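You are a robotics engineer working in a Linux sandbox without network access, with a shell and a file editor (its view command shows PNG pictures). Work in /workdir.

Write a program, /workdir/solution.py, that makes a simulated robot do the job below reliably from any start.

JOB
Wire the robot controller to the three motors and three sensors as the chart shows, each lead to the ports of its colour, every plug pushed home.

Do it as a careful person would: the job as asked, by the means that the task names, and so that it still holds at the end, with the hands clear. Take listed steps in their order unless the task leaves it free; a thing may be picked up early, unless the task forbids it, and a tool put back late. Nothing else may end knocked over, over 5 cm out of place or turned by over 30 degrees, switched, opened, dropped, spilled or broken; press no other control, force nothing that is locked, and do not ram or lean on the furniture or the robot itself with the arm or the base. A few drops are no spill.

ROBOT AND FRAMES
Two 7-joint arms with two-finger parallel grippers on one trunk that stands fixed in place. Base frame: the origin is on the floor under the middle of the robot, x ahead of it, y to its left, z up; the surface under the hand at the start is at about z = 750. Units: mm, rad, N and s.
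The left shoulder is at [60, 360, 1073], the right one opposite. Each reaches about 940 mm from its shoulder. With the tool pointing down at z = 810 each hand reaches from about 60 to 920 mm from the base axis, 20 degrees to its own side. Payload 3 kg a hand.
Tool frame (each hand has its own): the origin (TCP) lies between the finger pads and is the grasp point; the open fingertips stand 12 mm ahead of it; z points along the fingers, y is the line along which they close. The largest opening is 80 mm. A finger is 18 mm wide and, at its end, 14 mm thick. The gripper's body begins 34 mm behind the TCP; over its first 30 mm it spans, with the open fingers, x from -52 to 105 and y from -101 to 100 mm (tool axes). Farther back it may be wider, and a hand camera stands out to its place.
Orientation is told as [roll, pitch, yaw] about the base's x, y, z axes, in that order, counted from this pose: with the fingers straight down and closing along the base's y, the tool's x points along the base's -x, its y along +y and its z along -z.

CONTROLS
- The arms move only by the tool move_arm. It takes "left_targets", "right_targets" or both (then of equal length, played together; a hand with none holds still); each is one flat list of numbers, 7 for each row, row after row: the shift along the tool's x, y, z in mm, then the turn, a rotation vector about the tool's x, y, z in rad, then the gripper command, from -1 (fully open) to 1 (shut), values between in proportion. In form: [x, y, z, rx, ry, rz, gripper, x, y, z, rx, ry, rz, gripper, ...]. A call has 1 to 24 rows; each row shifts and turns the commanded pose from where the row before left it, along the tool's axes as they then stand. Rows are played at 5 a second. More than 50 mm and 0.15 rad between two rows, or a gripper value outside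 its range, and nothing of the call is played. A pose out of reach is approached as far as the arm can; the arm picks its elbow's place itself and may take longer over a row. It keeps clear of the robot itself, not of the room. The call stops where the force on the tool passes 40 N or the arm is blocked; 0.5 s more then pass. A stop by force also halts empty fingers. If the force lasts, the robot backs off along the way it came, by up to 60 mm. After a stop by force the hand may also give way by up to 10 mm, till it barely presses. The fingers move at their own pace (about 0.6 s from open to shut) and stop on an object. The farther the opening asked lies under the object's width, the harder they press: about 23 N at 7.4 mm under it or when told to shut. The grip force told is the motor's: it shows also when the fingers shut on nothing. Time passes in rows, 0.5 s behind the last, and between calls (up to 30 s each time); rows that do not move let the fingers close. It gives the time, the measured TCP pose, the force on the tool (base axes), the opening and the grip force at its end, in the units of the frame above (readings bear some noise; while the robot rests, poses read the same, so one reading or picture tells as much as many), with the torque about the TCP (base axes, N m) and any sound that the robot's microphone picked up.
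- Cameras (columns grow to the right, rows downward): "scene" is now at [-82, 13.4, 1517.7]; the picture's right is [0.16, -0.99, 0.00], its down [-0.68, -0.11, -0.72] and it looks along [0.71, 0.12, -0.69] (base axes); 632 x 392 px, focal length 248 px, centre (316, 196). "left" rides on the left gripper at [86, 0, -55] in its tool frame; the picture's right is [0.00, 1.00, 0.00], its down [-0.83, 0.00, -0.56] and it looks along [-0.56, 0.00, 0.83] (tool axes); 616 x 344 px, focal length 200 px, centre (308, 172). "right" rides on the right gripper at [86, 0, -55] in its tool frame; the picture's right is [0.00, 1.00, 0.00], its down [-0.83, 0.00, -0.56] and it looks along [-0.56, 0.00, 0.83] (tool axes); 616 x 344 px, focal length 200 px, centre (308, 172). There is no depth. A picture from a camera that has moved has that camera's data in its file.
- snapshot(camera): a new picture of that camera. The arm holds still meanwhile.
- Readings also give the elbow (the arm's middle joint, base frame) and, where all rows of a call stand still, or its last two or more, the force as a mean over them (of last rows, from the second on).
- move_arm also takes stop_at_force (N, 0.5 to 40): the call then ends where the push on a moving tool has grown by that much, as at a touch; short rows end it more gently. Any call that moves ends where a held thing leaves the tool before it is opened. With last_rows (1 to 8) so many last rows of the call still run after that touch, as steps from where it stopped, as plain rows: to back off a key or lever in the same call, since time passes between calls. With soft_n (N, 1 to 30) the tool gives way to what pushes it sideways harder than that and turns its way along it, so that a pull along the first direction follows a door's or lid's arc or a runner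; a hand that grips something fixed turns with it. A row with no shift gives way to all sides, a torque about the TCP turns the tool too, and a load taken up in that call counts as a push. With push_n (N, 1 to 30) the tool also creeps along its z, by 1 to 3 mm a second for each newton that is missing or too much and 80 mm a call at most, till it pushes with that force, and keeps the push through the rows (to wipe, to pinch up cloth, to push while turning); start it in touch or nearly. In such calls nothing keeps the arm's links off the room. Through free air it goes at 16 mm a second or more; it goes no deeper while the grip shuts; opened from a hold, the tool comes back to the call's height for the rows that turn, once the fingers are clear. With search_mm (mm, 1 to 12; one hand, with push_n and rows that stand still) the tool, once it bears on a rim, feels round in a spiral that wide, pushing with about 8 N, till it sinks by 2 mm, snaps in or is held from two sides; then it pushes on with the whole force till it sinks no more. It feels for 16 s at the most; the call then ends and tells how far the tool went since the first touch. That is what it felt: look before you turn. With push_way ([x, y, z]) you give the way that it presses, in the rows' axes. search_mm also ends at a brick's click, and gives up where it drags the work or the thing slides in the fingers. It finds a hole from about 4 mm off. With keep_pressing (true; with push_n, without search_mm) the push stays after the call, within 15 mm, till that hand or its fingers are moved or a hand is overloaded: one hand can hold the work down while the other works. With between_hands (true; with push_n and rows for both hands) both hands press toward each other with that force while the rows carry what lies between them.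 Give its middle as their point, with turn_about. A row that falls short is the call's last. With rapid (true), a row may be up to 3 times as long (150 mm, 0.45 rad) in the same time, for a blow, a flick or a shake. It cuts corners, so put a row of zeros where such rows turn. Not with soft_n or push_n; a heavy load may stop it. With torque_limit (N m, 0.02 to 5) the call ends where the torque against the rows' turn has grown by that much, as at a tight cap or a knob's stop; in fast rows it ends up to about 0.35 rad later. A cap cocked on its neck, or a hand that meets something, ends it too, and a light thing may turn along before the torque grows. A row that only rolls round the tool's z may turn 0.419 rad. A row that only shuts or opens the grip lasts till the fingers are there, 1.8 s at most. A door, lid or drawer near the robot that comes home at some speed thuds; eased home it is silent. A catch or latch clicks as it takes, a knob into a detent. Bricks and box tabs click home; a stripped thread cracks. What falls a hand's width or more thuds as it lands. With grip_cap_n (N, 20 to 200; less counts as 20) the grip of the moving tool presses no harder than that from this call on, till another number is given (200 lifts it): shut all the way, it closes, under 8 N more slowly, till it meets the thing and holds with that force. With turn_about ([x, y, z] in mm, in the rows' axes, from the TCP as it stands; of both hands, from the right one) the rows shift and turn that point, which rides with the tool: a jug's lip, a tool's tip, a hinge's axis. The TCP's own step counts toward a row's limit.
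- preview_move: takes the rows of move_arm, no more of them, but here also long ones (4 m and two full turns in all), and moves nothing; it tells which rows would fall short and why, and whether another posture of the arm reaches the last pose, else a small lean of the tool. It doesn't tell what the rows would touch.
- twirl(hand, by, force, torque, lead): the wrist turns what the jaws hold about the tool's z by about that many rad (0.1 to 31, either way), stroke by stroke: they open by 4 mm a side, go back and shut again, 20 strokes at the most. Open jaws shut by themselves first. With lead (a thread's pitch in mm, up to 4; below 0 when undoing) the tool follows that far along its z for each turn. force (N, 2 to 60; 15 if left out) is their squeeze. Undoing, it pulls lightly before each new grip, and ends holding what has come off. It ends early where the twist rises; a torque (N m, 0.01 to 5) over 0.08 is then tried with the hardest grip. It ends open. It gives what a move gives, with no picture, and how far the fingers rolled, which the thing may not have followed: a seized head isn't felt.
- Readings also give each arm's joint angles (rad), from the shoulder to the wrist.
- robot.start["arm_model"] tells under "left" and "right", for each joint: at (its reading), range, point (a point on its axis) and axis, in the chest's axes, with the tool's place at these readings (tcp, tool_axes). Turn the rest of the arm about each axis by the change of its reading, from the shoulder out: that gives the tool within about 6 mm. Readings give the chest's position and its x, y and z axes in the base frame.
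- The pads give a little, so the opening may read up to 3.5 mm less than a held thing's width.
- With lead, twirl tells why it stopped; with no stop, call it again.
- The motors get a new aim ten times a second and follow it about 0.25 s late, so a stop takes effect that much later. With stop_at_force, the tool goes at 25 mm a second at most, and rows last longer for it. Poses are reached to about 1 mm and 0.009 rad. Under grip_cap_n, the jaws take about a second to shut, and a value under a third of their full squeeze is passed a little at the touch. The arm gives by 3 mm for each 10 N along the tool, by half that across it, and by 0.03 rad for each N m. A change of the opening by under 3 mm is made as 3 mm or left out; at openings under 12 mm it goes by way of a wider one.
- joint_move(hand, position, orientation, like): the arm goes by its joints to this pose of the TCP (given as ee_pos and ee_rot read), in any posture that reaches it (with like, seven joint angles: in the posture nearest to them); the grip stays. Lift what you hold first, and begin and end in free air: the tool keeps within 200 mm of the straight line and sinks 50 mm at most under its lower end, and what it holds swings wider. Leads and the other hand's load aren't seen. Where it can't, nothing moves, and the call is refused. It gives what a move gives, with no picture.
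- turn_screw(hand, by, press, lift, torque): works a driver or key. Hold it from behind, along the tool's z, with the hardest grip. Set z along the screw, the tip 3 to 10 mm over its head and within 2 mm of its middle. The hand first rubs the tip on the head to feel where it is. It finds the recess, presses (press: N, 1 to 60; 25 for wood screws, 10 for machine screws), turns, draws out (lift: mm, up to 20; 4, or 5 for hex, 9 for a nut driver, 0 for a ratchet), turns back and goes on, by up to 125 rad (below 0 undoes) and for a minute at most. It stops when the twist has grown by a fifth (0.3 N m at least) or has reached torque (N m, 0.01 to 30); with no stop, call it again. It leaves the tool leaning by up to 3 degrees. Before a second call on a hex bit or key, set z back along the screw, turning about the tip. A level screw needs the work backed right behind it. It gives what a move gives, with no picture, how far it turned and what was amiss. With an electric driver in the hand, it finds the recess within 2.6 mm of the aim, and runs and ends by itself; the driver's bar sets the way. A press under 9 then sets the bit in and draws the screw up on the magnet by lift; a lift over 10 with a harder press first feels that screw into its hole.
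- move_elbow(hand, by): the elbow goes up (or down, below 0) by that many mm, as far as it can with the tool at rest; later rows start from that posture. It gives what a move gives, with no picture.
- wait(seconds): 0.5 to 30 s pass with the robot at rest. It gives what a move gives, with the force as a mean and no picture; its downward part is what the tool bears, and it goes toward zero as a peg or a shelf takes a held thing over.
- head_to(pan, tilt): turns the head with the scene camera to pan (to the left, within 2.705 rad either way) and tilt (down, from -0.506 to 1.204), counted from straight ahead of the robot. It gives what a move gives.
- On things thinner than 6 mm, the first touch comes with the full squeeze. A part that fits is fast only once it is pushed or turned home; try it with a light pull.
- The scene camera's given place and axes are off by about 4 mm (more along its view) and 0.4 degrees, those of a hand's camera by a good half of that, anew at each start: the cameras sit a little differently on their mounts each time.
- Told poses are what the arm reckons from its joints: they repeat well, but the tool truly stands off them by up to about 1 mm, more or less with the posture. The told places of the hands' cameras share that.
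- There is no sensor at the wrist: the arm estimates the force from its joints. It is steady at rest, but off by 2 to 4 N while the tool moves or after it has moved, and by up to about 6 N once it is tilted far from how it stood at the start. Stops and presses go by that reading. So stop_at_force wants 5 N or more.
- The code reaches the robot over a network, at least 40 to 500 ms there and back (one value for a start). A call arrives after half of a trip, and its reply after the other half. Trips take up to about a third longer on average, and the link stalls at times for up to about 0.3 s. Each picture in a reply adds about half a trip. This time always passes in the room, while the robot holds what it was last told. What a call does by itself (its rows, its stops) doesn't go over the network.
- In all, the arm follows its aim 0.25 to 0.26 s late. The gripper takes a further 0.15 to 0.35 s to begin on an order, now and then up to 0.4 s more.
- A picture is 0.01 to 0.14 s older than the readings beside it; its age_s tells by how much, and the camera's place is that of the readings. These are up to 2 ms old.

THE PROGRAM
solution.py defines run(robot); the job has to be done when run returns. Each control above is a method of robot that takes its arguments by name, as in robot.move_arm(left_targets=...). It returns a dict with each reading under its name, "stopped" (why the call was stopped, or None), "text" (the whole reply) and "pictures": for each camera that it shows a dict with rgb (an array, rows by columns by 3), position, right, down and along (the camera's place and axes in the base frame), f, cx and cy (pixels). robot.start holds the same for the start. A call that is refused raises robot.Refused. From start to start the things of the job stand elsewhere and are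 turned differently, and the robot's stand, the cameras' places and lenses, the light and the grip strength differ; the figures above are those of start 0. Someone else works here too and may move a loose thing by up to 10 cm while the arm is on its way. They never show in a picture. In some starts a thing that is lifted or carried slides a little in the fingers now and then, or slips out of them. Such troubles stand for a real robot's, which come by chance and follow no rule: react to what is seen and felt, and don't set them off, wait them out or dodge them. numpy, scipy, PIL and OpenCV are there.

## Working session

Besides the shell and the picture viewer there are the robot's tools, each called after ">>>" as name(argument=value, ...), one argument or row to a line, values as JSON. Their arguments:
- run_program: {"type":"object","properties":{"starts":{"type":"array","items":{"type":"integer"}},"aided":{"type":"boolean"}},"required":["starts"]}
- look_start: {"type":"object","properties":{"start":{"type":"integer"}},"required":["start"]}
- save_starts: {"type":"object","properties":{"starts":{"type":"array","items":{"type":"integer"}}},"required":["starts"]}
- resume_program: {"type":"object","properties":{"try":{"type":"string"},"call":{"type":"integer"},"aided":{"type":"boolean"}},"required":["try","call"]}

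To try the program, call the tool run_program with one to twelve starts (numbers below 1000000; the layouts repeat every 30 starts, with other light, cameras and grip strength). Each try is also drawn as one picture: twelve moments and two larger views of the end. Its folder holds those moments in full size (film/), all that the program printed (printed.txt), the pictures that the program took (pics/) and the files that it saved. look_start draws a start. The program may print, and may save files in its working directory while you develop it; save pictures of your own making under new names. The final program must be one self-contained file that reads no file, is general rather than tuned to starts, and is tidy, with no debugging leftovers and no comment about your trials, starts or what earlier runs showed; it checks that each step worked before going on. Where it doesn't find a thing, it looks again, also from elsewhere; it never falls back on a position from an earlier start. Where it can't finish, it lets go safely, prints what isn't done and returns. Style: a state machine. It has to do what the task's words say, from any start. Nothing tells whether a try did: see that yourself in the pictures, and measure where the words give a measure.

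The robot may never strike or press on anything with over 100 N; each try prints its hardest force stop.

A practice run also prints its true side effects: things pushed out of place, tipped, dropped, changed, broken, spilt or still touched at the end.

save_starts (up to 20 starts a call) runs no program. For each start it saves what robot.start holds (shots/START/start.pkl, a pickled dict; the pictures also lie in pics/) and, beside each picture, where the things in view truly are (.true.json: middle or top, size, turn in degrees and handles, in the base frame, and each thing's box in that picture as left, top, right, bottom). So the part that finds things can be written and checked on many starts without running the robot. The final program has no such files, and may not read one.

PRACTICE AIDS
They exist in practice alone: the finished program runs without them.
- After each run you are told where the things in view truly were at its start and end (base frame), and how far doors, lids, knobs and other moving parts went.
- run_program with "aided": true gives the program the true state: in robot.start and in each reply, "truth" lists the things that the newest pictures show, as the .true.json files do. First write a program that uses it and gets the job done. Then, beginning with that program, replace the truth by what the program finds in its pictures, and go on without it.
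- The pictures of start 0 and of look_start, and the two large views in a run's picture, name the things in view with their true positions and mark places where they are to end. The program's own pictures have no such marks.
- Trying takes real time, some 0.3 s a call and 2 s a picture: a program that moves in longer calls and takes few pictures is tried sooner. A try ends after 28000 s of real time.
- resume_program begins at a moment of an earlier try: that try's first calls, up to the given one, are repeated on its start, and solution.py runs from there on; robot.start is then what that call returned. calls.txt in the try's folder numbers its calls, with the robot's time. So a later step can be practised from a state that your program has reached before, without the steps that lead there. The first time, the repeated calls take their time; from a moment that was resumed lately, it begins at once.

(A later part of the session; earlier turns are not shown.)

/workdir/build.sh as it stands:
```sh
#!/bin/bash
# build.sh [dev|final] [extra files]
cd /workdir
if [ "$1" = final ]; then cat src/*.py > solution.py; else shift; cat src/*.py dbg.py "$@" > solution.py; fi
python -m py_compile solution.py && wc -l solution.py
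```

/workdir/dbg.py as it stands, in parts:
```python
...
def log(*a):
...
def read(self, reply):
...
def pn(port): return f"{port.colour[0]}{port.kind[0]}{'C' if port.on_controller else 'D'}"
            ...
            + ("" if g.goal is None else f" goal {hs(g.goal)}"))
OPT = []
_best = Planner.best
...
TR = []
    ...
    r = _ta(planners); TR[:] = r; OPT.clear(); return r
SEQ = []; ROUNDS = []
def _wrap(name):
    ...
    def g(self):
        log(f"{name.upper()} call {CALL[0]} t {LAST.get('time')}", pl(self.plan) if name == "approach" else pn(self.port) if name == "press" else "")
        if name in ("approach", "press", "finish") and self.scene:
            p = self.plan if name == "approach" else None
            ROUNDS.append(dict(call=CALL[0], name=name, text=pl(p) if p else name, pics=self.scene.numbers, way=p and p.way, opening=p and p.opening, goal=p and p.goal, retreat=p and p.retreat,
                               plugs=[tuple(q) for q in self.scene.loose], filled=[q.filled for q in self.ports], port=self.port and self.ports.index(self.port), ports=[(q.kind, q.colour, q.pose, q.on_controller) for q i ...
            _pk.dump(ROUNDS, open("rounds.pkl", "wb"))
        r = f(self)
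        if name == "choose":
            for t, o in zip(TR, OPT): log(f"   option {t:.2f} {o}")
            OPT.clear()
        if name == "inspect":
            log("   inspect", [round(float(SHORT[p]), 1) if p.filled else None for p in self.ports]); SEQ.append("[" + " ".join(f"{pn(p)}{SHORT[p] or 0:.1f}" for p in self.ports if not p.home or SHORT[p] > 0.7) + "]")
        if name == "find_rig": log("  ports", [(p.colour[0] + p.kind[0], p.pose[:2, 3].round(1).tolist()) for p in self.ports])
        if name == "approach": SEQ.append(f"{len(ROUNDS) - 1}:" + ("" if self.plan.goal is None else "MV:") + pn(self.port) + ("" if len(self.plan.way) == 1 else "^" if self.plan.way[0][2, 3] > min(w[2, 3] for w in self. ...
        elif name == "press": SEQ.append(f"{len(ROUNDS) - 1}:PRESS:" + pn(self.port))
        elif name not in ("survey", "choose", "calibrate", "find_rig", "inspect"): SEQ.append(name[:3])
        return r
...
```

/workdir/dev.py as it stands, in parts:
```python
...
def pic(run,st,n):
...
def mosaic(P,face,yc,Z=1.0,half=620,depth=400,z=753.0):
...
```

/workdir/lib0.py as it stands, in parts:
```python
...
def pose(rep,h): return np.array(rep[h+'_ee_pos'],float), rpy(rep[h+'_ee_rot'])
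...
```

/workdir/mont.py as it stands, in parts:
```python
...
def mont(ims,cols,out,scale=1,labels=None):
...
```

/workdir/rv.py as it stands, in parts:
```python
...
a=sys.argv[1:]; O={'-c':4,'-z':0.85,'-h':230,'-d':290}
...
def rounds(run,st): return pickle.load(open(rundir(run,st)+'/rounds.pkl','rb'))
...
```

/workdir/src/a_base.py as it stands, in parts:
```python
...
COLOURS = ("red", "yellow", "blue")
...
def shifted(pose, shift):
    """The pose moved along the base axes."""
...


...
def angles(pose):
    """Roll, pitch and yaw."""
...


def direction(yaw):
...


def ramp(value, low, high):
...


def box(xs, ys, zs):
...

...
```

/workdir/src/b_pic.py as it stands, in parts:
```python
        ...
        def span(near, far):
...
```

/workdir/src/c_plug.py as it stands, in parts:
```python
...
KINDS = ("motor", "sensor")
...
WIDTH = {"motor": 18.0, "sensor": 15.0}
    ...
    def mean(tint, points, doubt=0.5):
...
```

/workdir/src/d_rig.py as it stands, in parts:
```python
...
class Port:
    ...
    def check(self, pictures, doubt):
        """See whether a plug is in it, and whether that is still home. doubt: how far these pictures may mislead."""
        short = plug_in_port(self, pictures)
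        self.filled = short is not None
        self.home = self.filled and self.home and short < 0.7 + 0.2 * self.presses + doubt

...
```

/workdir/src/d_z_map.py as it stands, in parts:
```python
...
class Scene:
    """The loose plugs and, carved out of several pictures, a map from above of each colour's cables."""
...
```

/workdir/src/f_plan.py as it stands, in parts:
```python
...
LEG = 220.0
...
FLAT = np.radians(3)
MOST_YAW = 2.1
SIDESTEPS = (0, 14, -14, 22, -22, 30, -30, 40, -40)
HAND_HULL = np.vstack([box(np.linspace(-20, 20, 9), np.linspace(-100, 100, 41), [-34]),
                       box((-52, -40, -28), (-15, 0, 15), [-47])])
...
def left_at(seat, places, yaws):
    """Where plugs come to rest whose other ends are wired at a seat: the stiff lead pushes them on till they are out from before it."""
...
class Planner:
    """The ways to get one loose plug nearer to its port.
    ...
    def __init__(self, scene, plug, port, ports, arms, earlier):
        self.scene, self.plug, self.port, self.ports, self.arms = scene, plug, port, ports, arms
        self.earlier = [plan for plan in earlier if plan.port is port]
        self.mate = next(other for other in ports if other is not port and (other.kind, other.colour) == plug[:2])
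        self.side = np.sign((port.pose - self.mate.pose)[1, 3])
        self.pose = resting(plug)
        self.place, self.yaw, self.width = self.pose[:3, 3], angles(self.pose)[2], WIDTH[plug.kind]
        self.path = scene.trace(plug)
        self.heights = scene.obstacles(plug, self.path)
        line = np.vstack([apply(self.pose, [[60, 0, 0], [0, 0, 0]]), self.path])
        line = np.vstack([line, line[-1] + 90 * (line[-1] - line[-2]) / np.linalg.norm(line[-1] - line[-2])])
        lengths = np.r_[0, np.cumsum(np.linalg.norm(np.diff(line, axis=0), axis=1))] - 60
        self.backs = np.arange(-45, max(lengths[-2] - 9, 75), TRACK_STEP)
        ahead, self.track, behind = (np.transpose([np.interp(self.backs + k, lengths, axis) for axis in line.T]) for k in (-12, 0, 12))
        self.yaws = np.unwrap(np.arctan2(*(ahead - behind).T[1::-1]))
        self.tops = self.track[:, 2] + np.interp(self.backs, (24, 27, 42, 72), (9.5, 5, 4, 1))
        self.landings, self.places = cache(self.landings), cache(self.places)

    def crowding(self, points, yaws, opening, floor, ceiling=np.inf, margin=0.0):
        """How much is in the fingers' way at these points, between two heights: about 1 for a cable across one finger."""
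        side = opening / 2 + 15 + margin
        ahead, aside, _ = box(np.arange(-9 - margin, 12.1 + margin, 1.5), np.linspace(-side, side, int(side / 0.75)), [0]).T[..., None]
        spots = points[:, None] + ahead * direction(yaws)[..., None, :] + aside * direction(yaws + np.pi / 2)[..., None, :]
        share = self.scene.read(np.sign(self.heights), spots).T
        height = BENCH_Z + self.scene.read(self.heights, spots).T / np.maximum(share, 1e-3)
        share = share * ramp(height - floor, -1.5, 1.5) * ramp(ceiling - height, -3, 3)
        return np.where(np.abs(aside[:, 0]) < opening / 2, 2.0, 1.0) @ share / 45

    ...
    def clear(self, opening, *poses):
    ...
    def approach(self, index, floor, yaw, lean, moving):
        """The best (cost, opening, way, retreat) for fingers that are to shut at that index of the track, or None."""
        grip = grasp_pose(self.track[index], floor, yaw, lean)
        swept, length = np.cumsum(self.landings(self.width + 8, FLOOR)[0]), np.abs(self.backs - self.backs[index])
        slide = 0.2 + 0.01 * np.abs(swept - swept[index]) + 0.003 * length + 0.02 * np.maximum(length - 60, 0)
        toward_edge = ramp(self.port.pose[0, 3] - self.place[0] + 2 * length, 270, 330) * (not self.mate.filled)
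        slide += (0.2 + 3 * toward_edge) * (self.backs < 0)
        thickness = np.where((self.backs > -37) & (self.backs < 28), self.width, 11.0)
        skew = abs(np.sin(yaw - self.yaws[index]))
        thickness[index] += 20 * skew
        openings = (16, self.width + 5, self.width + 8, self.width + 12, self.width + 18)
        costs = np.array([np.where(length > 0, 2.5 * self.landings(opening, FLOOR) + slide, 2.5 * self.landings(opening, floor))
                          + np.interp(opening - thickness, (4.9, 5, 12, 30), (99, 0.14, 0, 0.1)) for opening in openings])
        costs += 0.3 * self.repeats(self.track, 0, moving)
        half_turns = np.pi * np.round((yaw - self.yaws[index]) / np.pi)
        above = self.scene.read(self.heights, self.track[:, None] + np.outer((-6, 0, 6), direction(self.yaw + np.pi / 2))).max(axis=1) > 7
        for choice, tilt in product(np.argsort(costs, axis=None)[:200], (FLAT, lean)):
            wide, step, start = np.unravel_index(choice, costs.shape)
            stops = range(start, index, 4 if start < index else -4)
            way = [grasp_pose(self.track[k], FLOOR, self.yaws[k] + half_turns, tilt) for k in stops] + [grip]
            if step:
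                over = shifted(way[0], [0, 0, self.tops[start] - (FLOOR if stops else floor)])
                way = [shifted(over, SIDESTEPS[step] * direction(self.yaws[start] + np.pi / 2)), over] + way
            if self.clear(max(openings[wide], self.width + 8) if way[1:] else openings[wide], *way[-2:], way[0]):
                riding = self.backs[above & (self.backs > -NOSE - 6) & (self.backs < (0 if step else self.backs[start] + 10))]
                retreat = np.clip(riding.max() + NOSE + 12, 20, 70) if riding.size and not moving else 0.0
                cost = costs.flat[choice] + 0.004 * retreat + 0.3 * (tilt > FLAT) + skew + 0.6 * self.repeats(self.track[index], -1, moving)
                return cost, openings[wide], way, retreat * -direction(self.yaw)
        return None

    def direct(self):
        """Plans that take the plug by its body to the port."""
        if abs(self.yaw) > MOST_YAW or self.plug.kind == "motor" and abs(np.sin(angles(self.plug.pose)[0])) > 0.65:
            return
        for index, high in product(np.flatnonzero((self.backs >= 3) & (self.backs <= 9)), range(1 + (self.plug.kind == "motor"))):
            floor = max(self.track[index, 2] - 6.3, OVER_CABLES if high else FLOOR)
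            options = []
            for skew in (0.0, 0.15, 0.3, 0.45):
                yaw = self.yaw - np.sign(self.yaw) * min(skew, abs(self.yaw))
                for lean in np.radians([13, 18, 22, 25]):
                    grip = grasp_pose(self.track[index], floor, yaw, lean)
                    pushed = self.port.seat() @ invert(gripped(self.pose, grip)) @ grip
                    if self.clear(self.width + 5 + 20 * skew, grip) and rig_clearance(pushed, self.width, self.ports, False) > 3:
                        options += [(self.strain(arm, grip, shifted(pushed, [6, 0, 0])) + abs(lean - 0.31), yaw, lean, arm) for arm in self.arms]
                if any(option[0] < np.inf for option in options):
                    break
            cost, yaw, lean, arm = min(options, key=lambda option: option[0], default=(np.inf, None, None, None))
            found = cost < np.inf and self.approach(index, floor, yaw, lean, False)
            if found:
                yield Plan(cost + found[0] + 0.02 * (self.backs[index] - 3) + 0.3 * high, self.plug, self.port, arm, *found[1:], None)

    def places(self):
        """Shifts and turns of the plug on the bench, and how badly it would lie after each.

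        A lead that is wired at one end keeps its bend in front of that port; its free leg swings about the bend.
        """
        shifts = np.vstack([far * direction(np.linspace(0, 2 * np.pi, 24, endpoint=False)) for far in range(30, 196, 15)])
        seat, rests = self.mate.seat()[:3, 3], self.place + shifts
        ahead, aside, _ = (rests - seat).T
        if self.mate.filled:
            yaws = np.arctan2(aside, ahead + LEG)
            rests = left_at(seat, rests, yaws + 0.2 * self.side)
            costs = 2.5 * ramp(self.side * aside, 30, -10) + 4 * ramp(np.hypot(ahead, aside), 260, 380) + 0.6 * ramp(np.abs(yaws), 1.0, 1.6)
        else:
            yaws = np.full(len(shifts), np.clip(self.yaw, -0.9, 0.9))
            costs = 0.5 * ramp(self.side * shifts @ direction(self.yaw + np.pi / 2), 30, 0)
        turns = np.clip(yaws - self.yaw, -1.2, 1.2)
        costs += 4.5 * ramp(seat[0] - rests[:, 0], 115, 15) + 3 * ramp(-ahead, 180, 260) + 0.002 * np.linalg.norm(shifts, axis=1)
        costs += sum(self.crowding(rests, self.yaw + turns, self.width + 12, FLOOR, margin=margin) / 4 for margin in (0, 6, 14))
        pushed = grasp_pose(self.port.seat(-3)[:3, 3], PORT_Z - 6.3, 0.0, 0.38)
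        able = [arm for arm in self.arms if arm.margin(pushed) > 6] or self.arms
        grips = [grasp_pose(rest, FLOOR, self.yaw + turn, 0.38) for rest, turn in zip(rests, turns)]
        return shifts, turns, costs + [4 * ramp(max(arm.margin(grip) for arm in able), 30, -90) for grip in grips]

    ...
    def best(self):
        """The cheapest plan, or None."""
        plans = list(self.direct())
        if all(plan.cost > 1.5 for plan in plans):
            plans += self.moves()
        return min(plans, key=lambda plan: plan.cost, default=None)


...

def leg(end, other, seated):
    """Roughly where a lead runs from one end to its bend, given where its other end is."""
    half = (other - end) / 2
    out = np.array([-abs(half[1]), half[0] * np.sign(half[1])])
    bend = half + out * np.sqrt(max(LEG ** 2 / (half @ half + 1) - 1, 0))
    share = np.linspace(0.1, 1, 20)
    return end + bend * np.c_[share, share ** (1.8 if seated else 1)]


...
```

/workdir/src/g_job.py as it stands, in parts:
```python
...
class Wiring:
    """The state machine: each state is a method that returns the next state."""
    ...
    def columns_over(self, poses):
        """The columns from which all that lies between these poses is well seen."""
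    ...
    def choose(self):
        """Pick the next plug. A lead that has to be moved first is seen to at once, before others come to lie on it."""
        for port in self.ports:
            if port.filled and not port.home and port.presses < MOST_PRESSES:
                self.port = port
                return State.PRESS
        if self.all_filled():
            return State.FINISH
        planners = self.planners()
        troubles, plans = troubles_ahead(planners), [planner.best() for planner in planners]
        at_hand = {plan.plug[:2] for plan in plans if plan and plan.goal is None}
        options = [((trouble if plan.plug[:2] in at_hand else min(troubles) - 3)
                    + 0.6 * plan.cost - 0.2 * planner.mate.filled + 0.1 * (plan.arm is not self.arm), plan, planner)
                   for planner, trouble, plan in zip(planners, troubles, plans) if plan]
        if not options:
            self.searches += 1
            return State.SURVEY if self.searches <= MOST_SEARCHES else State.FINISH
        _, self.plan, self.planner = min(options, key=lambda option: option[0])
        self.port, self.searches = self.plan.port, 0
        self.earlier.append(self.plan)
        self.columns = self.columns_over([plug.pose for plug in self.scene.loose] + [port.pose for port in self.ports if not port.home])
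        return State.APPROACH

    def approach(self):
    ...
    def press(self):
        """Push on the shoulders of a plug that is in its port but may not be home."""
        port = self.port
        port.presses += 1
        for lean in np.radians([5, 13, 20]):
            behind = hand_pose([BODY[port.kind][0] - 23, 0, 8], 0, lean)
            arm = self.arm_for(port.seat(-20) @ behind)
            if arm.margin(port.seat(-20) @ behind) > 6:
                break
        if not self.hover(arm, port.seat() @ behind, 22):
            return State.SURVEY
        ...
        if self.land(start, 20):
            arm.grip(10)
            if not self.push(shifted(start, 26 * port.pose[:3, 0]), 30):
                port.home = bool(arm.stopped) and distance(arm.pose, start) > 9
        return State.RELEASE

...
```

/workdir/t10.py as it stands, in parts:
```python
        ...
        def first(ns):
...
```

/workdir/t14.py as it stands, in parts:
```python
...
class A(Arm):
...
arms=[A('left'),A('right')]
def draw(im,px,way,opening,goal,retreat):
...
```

View /workdir/v/a.png

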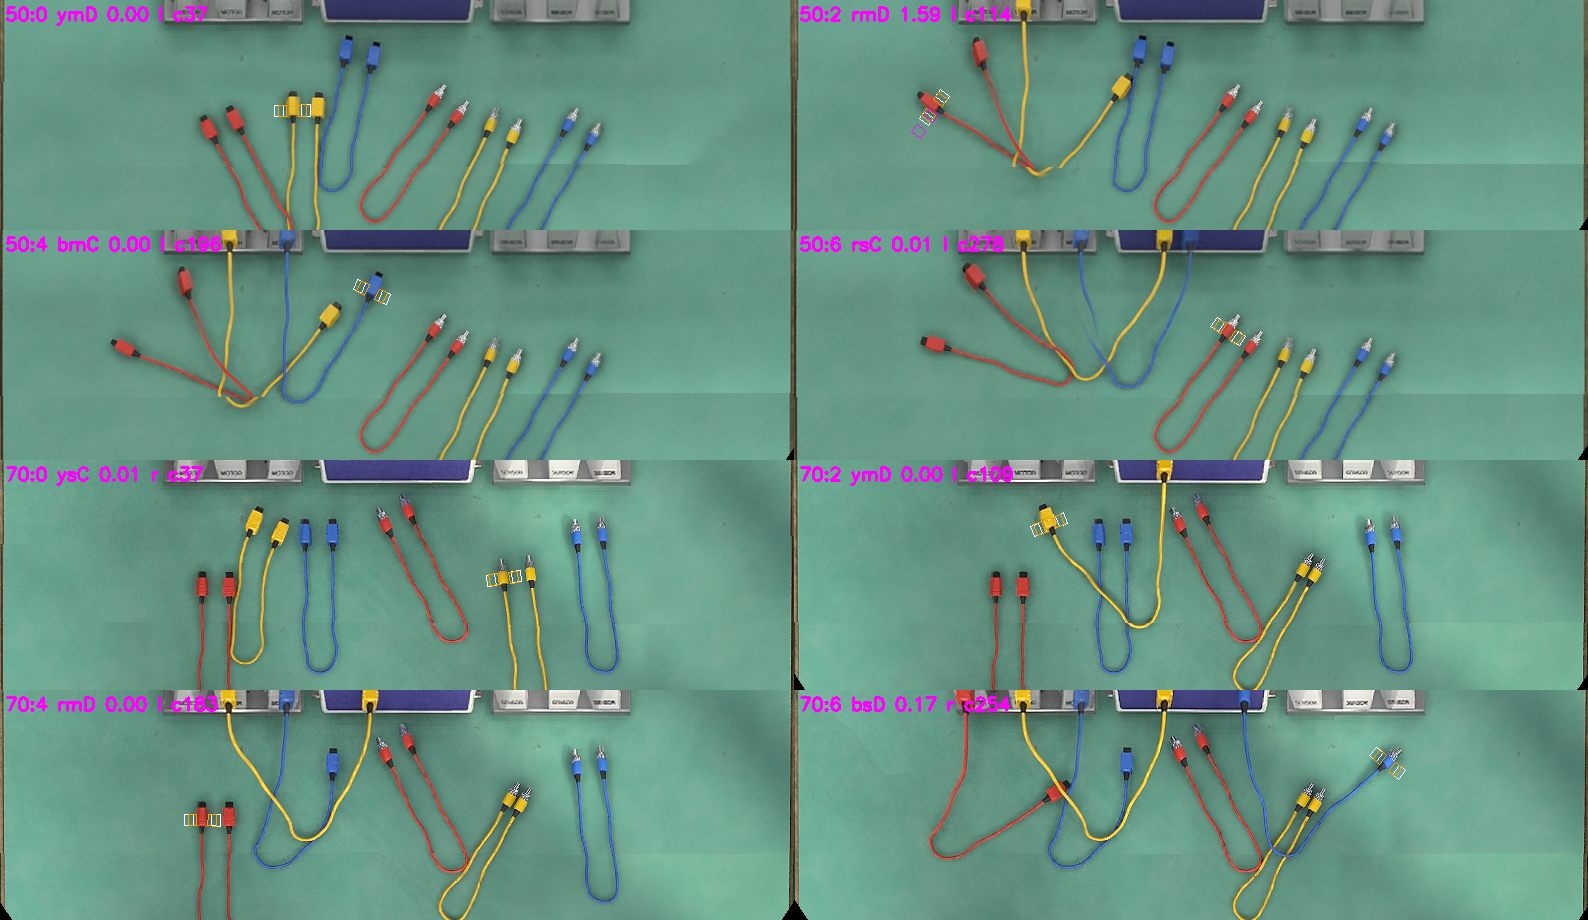

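```bash
cd /workdir; python - <<'E'
import re
p='src/f_plan.py'; s=open(p).read()
s=s.replace('''        self.place, self.yaw, self.width = self.pose[:3, 3], angles(self.pose)[2], WIDTH[plug.kind]
''','''        self.place, self.yaw, self.width = self.pose[:3, 3], angles(self.pose)[2], WIDTH[plug.kind]
        self.middle = np.mean([other.pose[1, 3] for other in ports])
        self.wing = np.sign((port.pose + self.mate.pose)[1, 3] / 2 - self.middle)
        self.outward = self.from_middle(self.pose)
        self.span = sorted([self.from_middle(port.pose), self.from_middle(self.mate.pose)])
        self.bend = self.place - LEG * direction(self.yaw)
        self.aim = None
''')
s=s.replace('''    def crowding(self, points,''','''    def from_middle(self, pose):
        """How far a pose lies from the rig's middle, toward the side of this lead's motor or sensor."""
        return self.wing * (pose[1, 3] - self.middle)

    def set_aim(self, outward, nearest, farthest):
        """Have the plug swung about the lead's bend till it is that far outward, and between these distances from the rig."""
        y, face = np.clip(self.middle + self.wing * outward, -590, 590), self.port.pose[0, 3]
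        x = self.bend[0] + np.sqrt(max(LEG ** 2 - (y - self.bend[1]) ** 2, 0))
        aim = np.array([np.clip(x, face - farthest, face - nearest), y, self.place[2]])
        if np.linalg.norm(aim - self.place) > 18 and sum(plan.goal is not None for plan in self.earlier) < MOST_CLEARINGS:
            self.aim = aim

    def crowding(self, points,''')
old=s[s.index('        shifts = np.vstack([far *'):s.index("        turns = np.clip(yaws - self.yaw")]
new='''        shifts = np.vstack([far * direction(np.linspace(0, 2 * np.pi, 24, endpoint=False)) for far in range(30, 196, 15)])
        if self.aim is not None:
            shifts = self.aim - self.place + box(range(-45, 46, 15), range(-16, 25, 8), [0]) * [1, self.wing, 1]
        seat, rests = self.mate.seat()[:3, 3], self.place + shifts
        ahead, aside, _ = (rests - seat).T
        if self.mate.filled:
            yaws = np.arctan2(aside, ahead + LEG)
            rests = left_at(seat, rests, yaws + 0.2 * self.side)
            costs = 2.5 * ramp(self.side * aside, 30, -10) + 4 * ramp(np.hypot(ahead, aside), 260, 380) + 0.6 * ramp(np.abs(yaws), 1.0, 1.6)
        elif self.aim is not None:
            yaws = np.clip(np.arctan2(*(rests - self.bend).T[1::-1]), -0.9, 0.9)
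            costs = np.linalg.norm((rests - self.aim) * [0.015, 0.04, 0], axis=1)
        else:
            yaws = np.full(len(shifts), np.clip(self.yaw, -0.9, 0.9))
            costs = 0.5 * ramp(self.side * shifts @ direction(self.yaw + np.pi / 2), 30, 0)
'''
s=s.replace(old,new)
s=s.replace('''        plans = list(self.direct())
''','''        plans = list(self.direct()) if self.aim is None else []
''')
s=s.replace("MOST_YAW = 2.1\n","MOST_YAW = 2.1\nMOST_CLEARINGS = 3\n")
s=s[:s.index('def leg(end')]+'''def clear_loop(first, later):
    """Give aims to the plugs of later leads that would come to lie under the first lead's loop.

    A lead whose own loop is to run inside that one may wait in there; the others wait farther out.
    """
    inner, outer = first.span
    free = outer + 25
    for ends in later:
        if ends[0].span[1] < outer and np.mean([end.outward for end in ends]) < outer - 45:
            margins = [35 + 0.6 * max(end.port.pose[0, 3] - end.place[0] - 70, 0) for end in ends]
            if not all(inner + margin < end.outward < outer - margin for end, margin in zip(ends, margins)):
                for end, outward in zip(ends, (outer - 134, outer - 80)):
                    end.set_aim(outward, 105, 105)
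        else:
            for end in ends:
                if end.outward < free:
                    end.set_aim(free + 20, 100, 190)
                    free += 48


def agenda(planners):
    """The plugs, each with a rank: the lower, the sooner it should be seen to.

    Leads are wired one by one from the rig's middle outward, once their loops have room. The first end
    is the one whose port is farther from the other plug, which the stiff lead would else push against the rig.
    """
    planners = sorted(planners, key=lambda planner: planner.outward)
    leads = [[planner for planner in planners if planner.plug[:2] == lead] for lead in product(KINDS, COLOURS)]
    leads = sorted(filter(None, leads), key=lambda ends: (not ends[0].mate.filled, ends[0].outward))
    for first, *_ in leads[:1]:
        if not any(port.filled and first.from_middle(port.pose) > first.span[1] - 20 for port in first.ports):
            clear_loop(first, [ends for ends in leads[1:] if ends[0].wing == first.wing and not ends[0].mate.filled])
    clearing = sorted((planner for planner in planners if planner.aim is not None),
                      key=lambda planner: -np.sign(planner.aim[1] - planner.place[1]) * planner.wing * planner.outward)
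    ranks = [(3 * index, planner) for index, planner in enumerate(clearing)]
    for index, ends in enumerate(leads):
        costs = [6 * ramp(other.side * (other.place[1] - end.port.pose[1, 3]), 140, 40) for end, other in zip(ends, ends[::-1])]
        ranks += [(3 * len(clearing) + 6 * index + 4 + cost - min(costs), end) for cost, end in zip(costs, ends) if end.aim is None]
    return ranks
'''
open(p,'w').write(s)

p='src/g_job.py'; s=open(p).read()
old=s[s.index('        planners = self.planners()\n        troubles'):s.index('        if not options:')]
new='''        options = []
        for rank, planner in agenda(self.planners()):
            plan = planner.best() if all(rank < option[0] for option in options) else None
            if plan:
                options.append((rank + plan.cost, plan, planner))
'''
s=s.replace(old,new)
s=s.replace('''"""Pick the next plug. A lead that has to be moved first is seen to at once, before others come to lie on it."""''','''"""Pick the next plug to press home, to move aside or to wire."""''')
s=s.replace('''        self.columns = self.columns_over([plug.pose for plug in self.scene.loose] + [port.pose for port in self.ports if not port.home])
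''','''        self.columns = self.columns_over([plug.pose for plug in self.scene.loose] + [port.pose for port in self.ports if not port.home]
                                         + [self.plan.goal] * (self.plan.goal is not None))
''')
s=s.replace("shifted(start, 26 * port.pose[:3, 0])","shifted(start, 32 * port.pose[:3, 0])")
open(p,'w').write(s)
p='src/d_rig.py'; s=open(p).read()
s=s.replace("short < 0.7 + 0.2","short < 0.9 + 0.2"); open(p,'w').write(s)

p='dbg.py'; s=open(p).read()
old=s[s.index('OPT = []'):s.index('SEQ = []; ROUNDS')]
new='''OPT = []; RANK = {}
_best = Planner.best
def best(self):
    r = _best(self); OPT.append(f"{RANK.get(self, -1):.1f} " + (pl(r) if r else pn(self.port) + " none") + ("" if self.aim is None else f" aim {self.aim[:2]}")); return r
Planner.best = best
_ag = agenda
def agenda(planners):
    r = _ag(planners); RANK.clear(); RANK.update({p: k for k, p in r}); OPT.clear(); return r
'''
s=s.replace(old,new).replace('''for t, o in zip(TR, OPT): log(f"   option {t:.2f} {o}")''','''for o in OPT: log(f"   option {o}")''').replace('''("" if self.plan.goal is None else "MV:")''','''("" if self.plan.goal is None else "MV:" if self.planner.aim is None else "C:")''').replace("SHORT[p] > 0.7","SHORT[p] > 0.9")
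open(p,'w').write(s)
E
cat > t22.py <<'E'
# offline agenda on recorded rounds: RUN:START:k,k ... [-c -z -h -d]
import sys,time
from dev import *
from t14 import draw, arms
from rv import a,O,rounds
ims=[];lab=[]
nm=lambda p:f"{p.colour[0]}{p.kind[0]}{'DC'[p.on_controller]}"
for spec in a:
    run,st,ks=spec.split(':'); R=rounds(run,st)
    for k in map(int,ks.split(',')):
        r=R[k]; W=Wiring.__new__(Wiring); W.arms=arms; W.arm=arms[0]; W.earlier=[]; W.searches=0
        W.ports=[Port(*p,filled=f,home=f) for p,f in zip(r['ports'],r['filled'])]
        P=[pic(run,st,n) for n in r['pics']]; W.scene=Scene(P,W.ports); t=time.time()
        pl=W.planners(); A=agenda(pl)
        # aims of the other side too
        other=[p for p in pl if p.wing!=A[0][1].wing]; A2=agenda(other)
        items=[x for x in A if x[1].wing==A[0][1].wing]+A2
        B=[(rk,p,p.best()) for rk,p in items if p.aim is not None or rk<min(r for r,q in (A if p.wing==A[0][1].wing else A2) if q.aim is None)+0.01]; t=time.time()-t
        print(st,k,f'{t:.1f}s',' '.join(f"{nm(p.port)}:{rk:.0f}/"+(f"{b.cost:.1f}{'~'*(len(b.way)>1)}{'M'*(b.goal is not None)}" if b else '-') for rk,p,b in B))
        face=W.ports[0].pose[0,3]; y=pl[0].middle
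        im,px=mosaic(P,face,y,O['-z'],half=O['-h'],depth=O['-d'])
        for rk,p,b in B:
            if b:
                draw(im,px,b.way,b.opening,b.goal,b.retreat)
                if b.goal is not None: cv2.line(im,tuple(px(b.way[-1][:3,3]).tolist()),tuple(px(b.goal[:3,3]).tolist()),(255,0,255),1)
        ims.append(im); lab.append(f"{st}:{k}")
mont(ims,int(O['-c']),'v/a.png',1,lab)
E
python t22.py 26:43:0 26:50:0 26:51:0 26:52:0 26:53:0 26:54:0 26:56:0 26:57:0 26:59:0 26:70:0 26:74:0 26:79:0 -h 560 -z 0.7 -c 2 -d 300
```

```text
43 0 7.7s rmD:0/1.9M rmC:3/3.9M ymD:6/3.7M ymC:9/2.5M bmD:16/0.0 bsD:0/3.2~M bsC:3/4.6~M rsD:10/0.0
50 0 9.5s rmD:0/1.6M rmC:3/2.9M ymD:6/3.8M ymC:9/5.0~M bmD:16/0.0 bsD:0/1.6M bsC:3/2.5M ysC:6/2.4M ysD:9/2.1M rsD:16/0.0
51 0 3.4s bsD:0/1.8M bsC:3/3.3~M rsD:10/0.0 bmD:4/0.0
52 0 7.5s bsD:0/1.6M bsC:3/2.2M rsD:10/0.0 rmD:0/1.7M rmC:3/2.4M ymD:6/3.9M ymC:9/5.0M bmD:16/0.0
53 0 4.9s bsD:0/1.6M bsC:3/2.8M rsD:10/0.0 ymD:0/2.1M ymC:3/3.3M bmC:10/0.1 bmD:10/0.3~
54 0 6.6s bsD:0/1.9M bsC:3/2.8M rsD:10/1.0~ rmD:0/1.7M rmC:3/3.3M ymD:6/3.3M ymC:9/4.0M bmC:16/0.0
56 0 4.5s rsD:4/0.0 ymD:0/2.4M ymC:3/3.3M bmD:10/0.0
57 0 13.6s ysC:0/1.9M ysD:3/3.5M rsD:10/0.0 rmD:0/1.6M rmC:3/4.0~M ymD:6/2.6M ymC:9/3.5M bmD:16/0.0
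59 0 6.7s rsD:4/0.1 ymD:0/3.8~M ymC:3/4.0M bmD:10/0.0
70 0 9.3s bsD:0/1.9M bsC:3/2.3M ysC:6/1.9M ysD:9/2.9M rsD:16/0.2 rmD:0/1.6M rmC:3/4.1~M ymD:6/2.3M ymC:9/3.0M bmC:16/0.0
74 0 10.6s rmD:0/1.7M rmC:3/3.0M ymD:6/2.8M ymC:9/3.3M bmD:16/0.0 bsD:0/2.0M bsC:3/3.2M rsD:10/0.0
79 0 8.4s rmD:0/1.9M rmC:3/3.3M ymD:6/4.6M ymC:9/3.1M bmD:16/0.0 ysC:0/2.2M ysD:3/2.0M rsD:10/0.0
```

View /workdir/v/a.png

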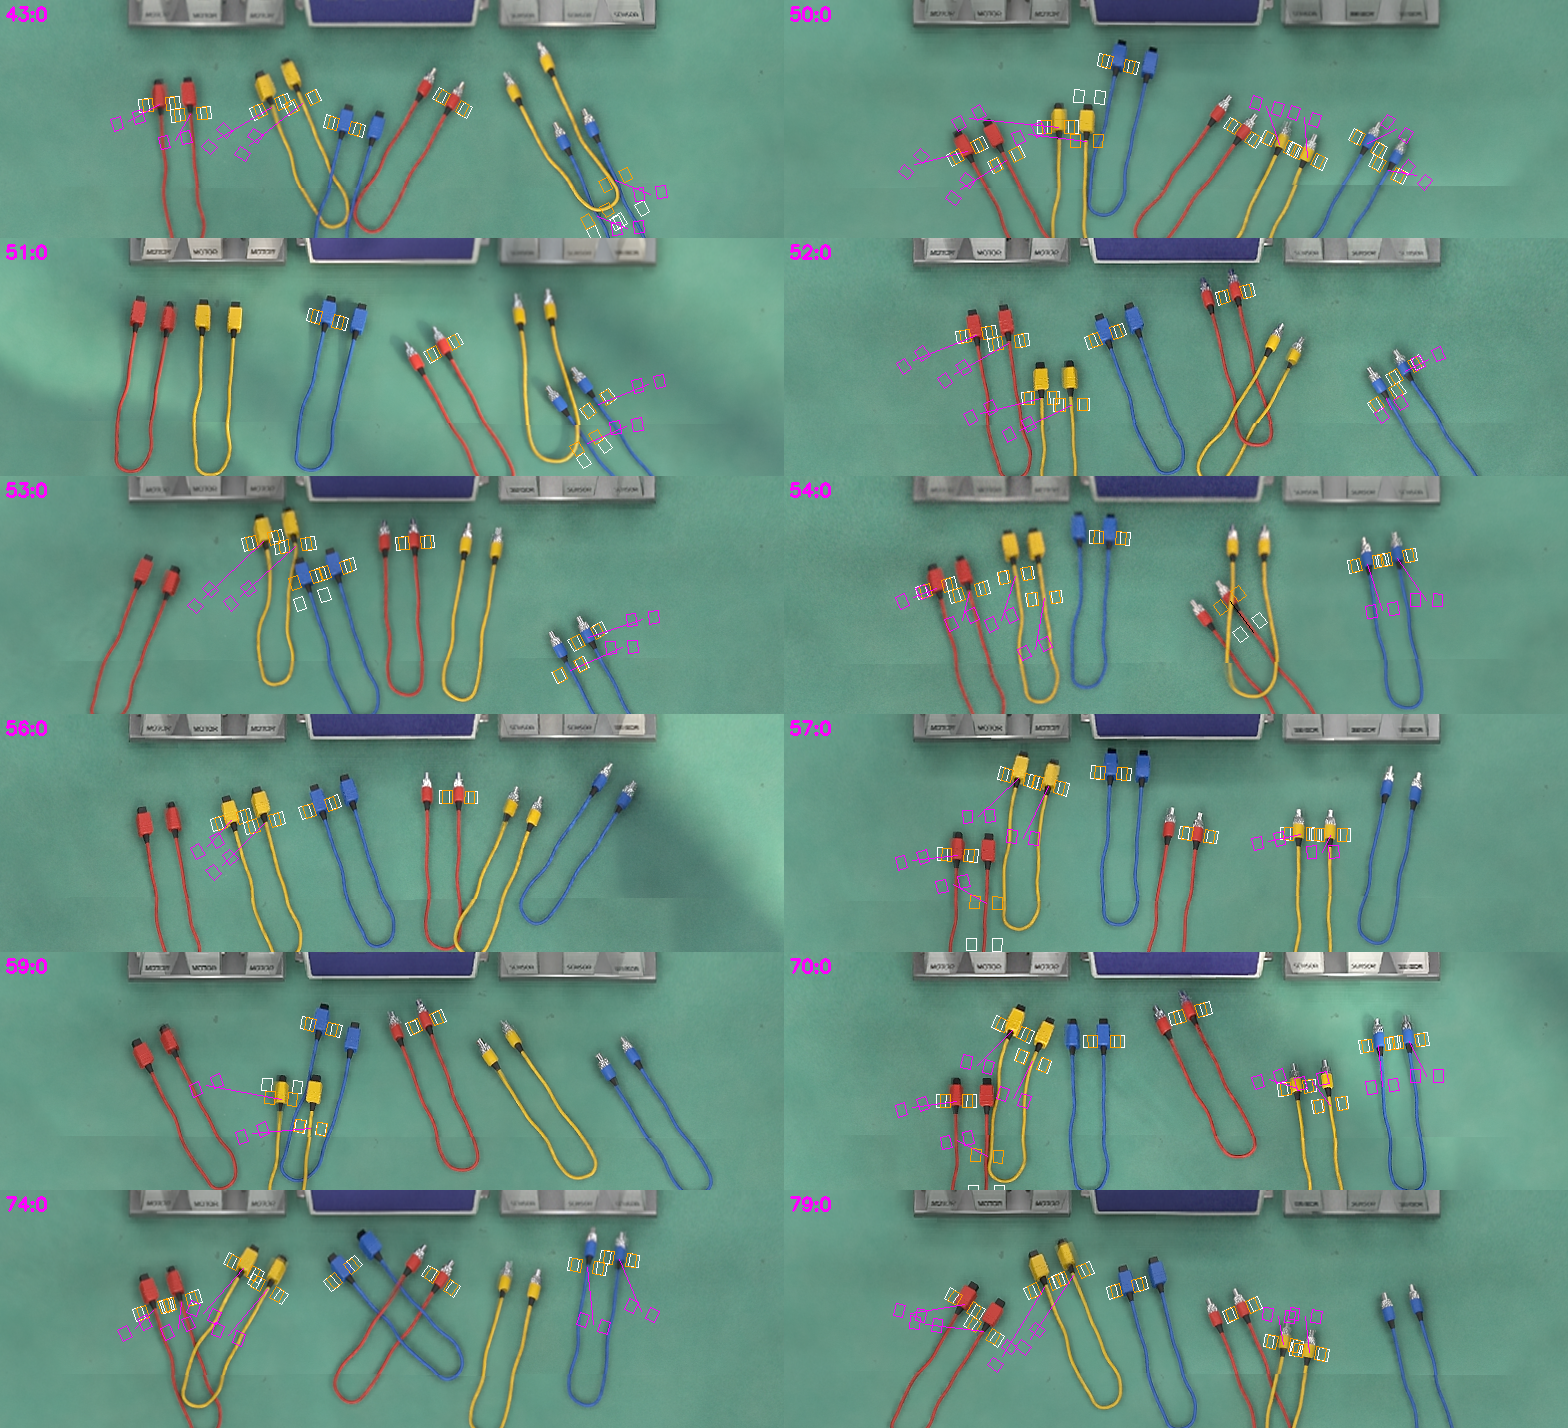

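```bash
cd /workdir; python - <<'E'
p='src/f_plan.py'; s=open(p).read()
s=s.replace('''        costs += 4.5 * ramp(seat[0] - rests[:, 0], 115, 15) + 3 * ramp(-ahead, 180, 260) + 0.002 * np.linalg.norm(shifts, axis=1)
''','''        costs += 4.5 * ramp(seat[0] - rests[:, 0], 115, 15) * (self.aim is None) + 3 * ramp(-ahead, 180, 260) + 0.002 * np.linalg.norm(shifts, axis=1)
''')
s=s.replace("box(range(-45, 46, 15), range(-16, 25, 8), [0])","box(range(-45, 31, 15), range(-16, 25, 8), [0])")
s=s.replace("        self.outward = self.from_middle(self.pose)\n","        self.outward, self.away = self.from_middle(self.pose), port.pose[0, 3] - self.place[0]\n")
s=s.replace("ramp(self.port.pose[0, 3] - self.place[0] + 2 * length, 270, 330)","ramp(self.away + 2 * length, 270, 330)")
s=s.replace("max(end.port.pose[0, 3] - end.place[0] - 70, 0)","max(end.away - 70, 0)")
s=s.replace("if end.outward < free:","if end.outward + 0.2 * max(end.away - 70, 0) < free:")
open(p,'w').write(s)
E
./build.sh dev; cp -r src old/src_027; grep -n "40 N\|passed 40\|force on the tool pass" runs/026_start59/log.txt runs/026_start70/log.txt | cut -c1-330; grep -n "stopped" runs/026_start59/calls.txt | grep -v touch | head -5; head -5 runs/026_start59/calls.txt
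```

```text
1608 solution.py
runs/026_start59/log.txt:737:     l 2r  -> (701.8,422.1,765.3|r-0 p-18 y27) F [ 0.6 -0.6  1.2] w 17.4 t 897.7 q [-0.   0.7 -0.1 -0.3  0.7]  stopped in row 1 (left hand): the force on the tool passed its limit at 40  
runs/026_start70/log.txt:1327:     r 8r 10 -> (663.0,-3.5,764.2|r-0 p-18 y30) F [-0.6 -0.1  0.6] w 23.0 t 1732.5 q [ 0.4  0.8  0.1 -0.4  0.3]  stopped in row 3 (right hand): the force on the tool passed its limit at 40 
runs/026_start70/log.txt:1860:     r 2r  -> (446.8,-296.7,763.8|r-0 p-3 y-85) F [-3.2 -0.1  1.4] w 5.1 t 2412.3 q [ 0.3  0.3 -0.1 -0.1  1.7]  stopped in row 1 (right hand): the force on the tool passed its limit at 40 
1 2.2 s move_arm
2 4.4 s move_arm
3 4.6 s snapshot
4 6.7 s move_arm
5 6.9 s snapshot
```

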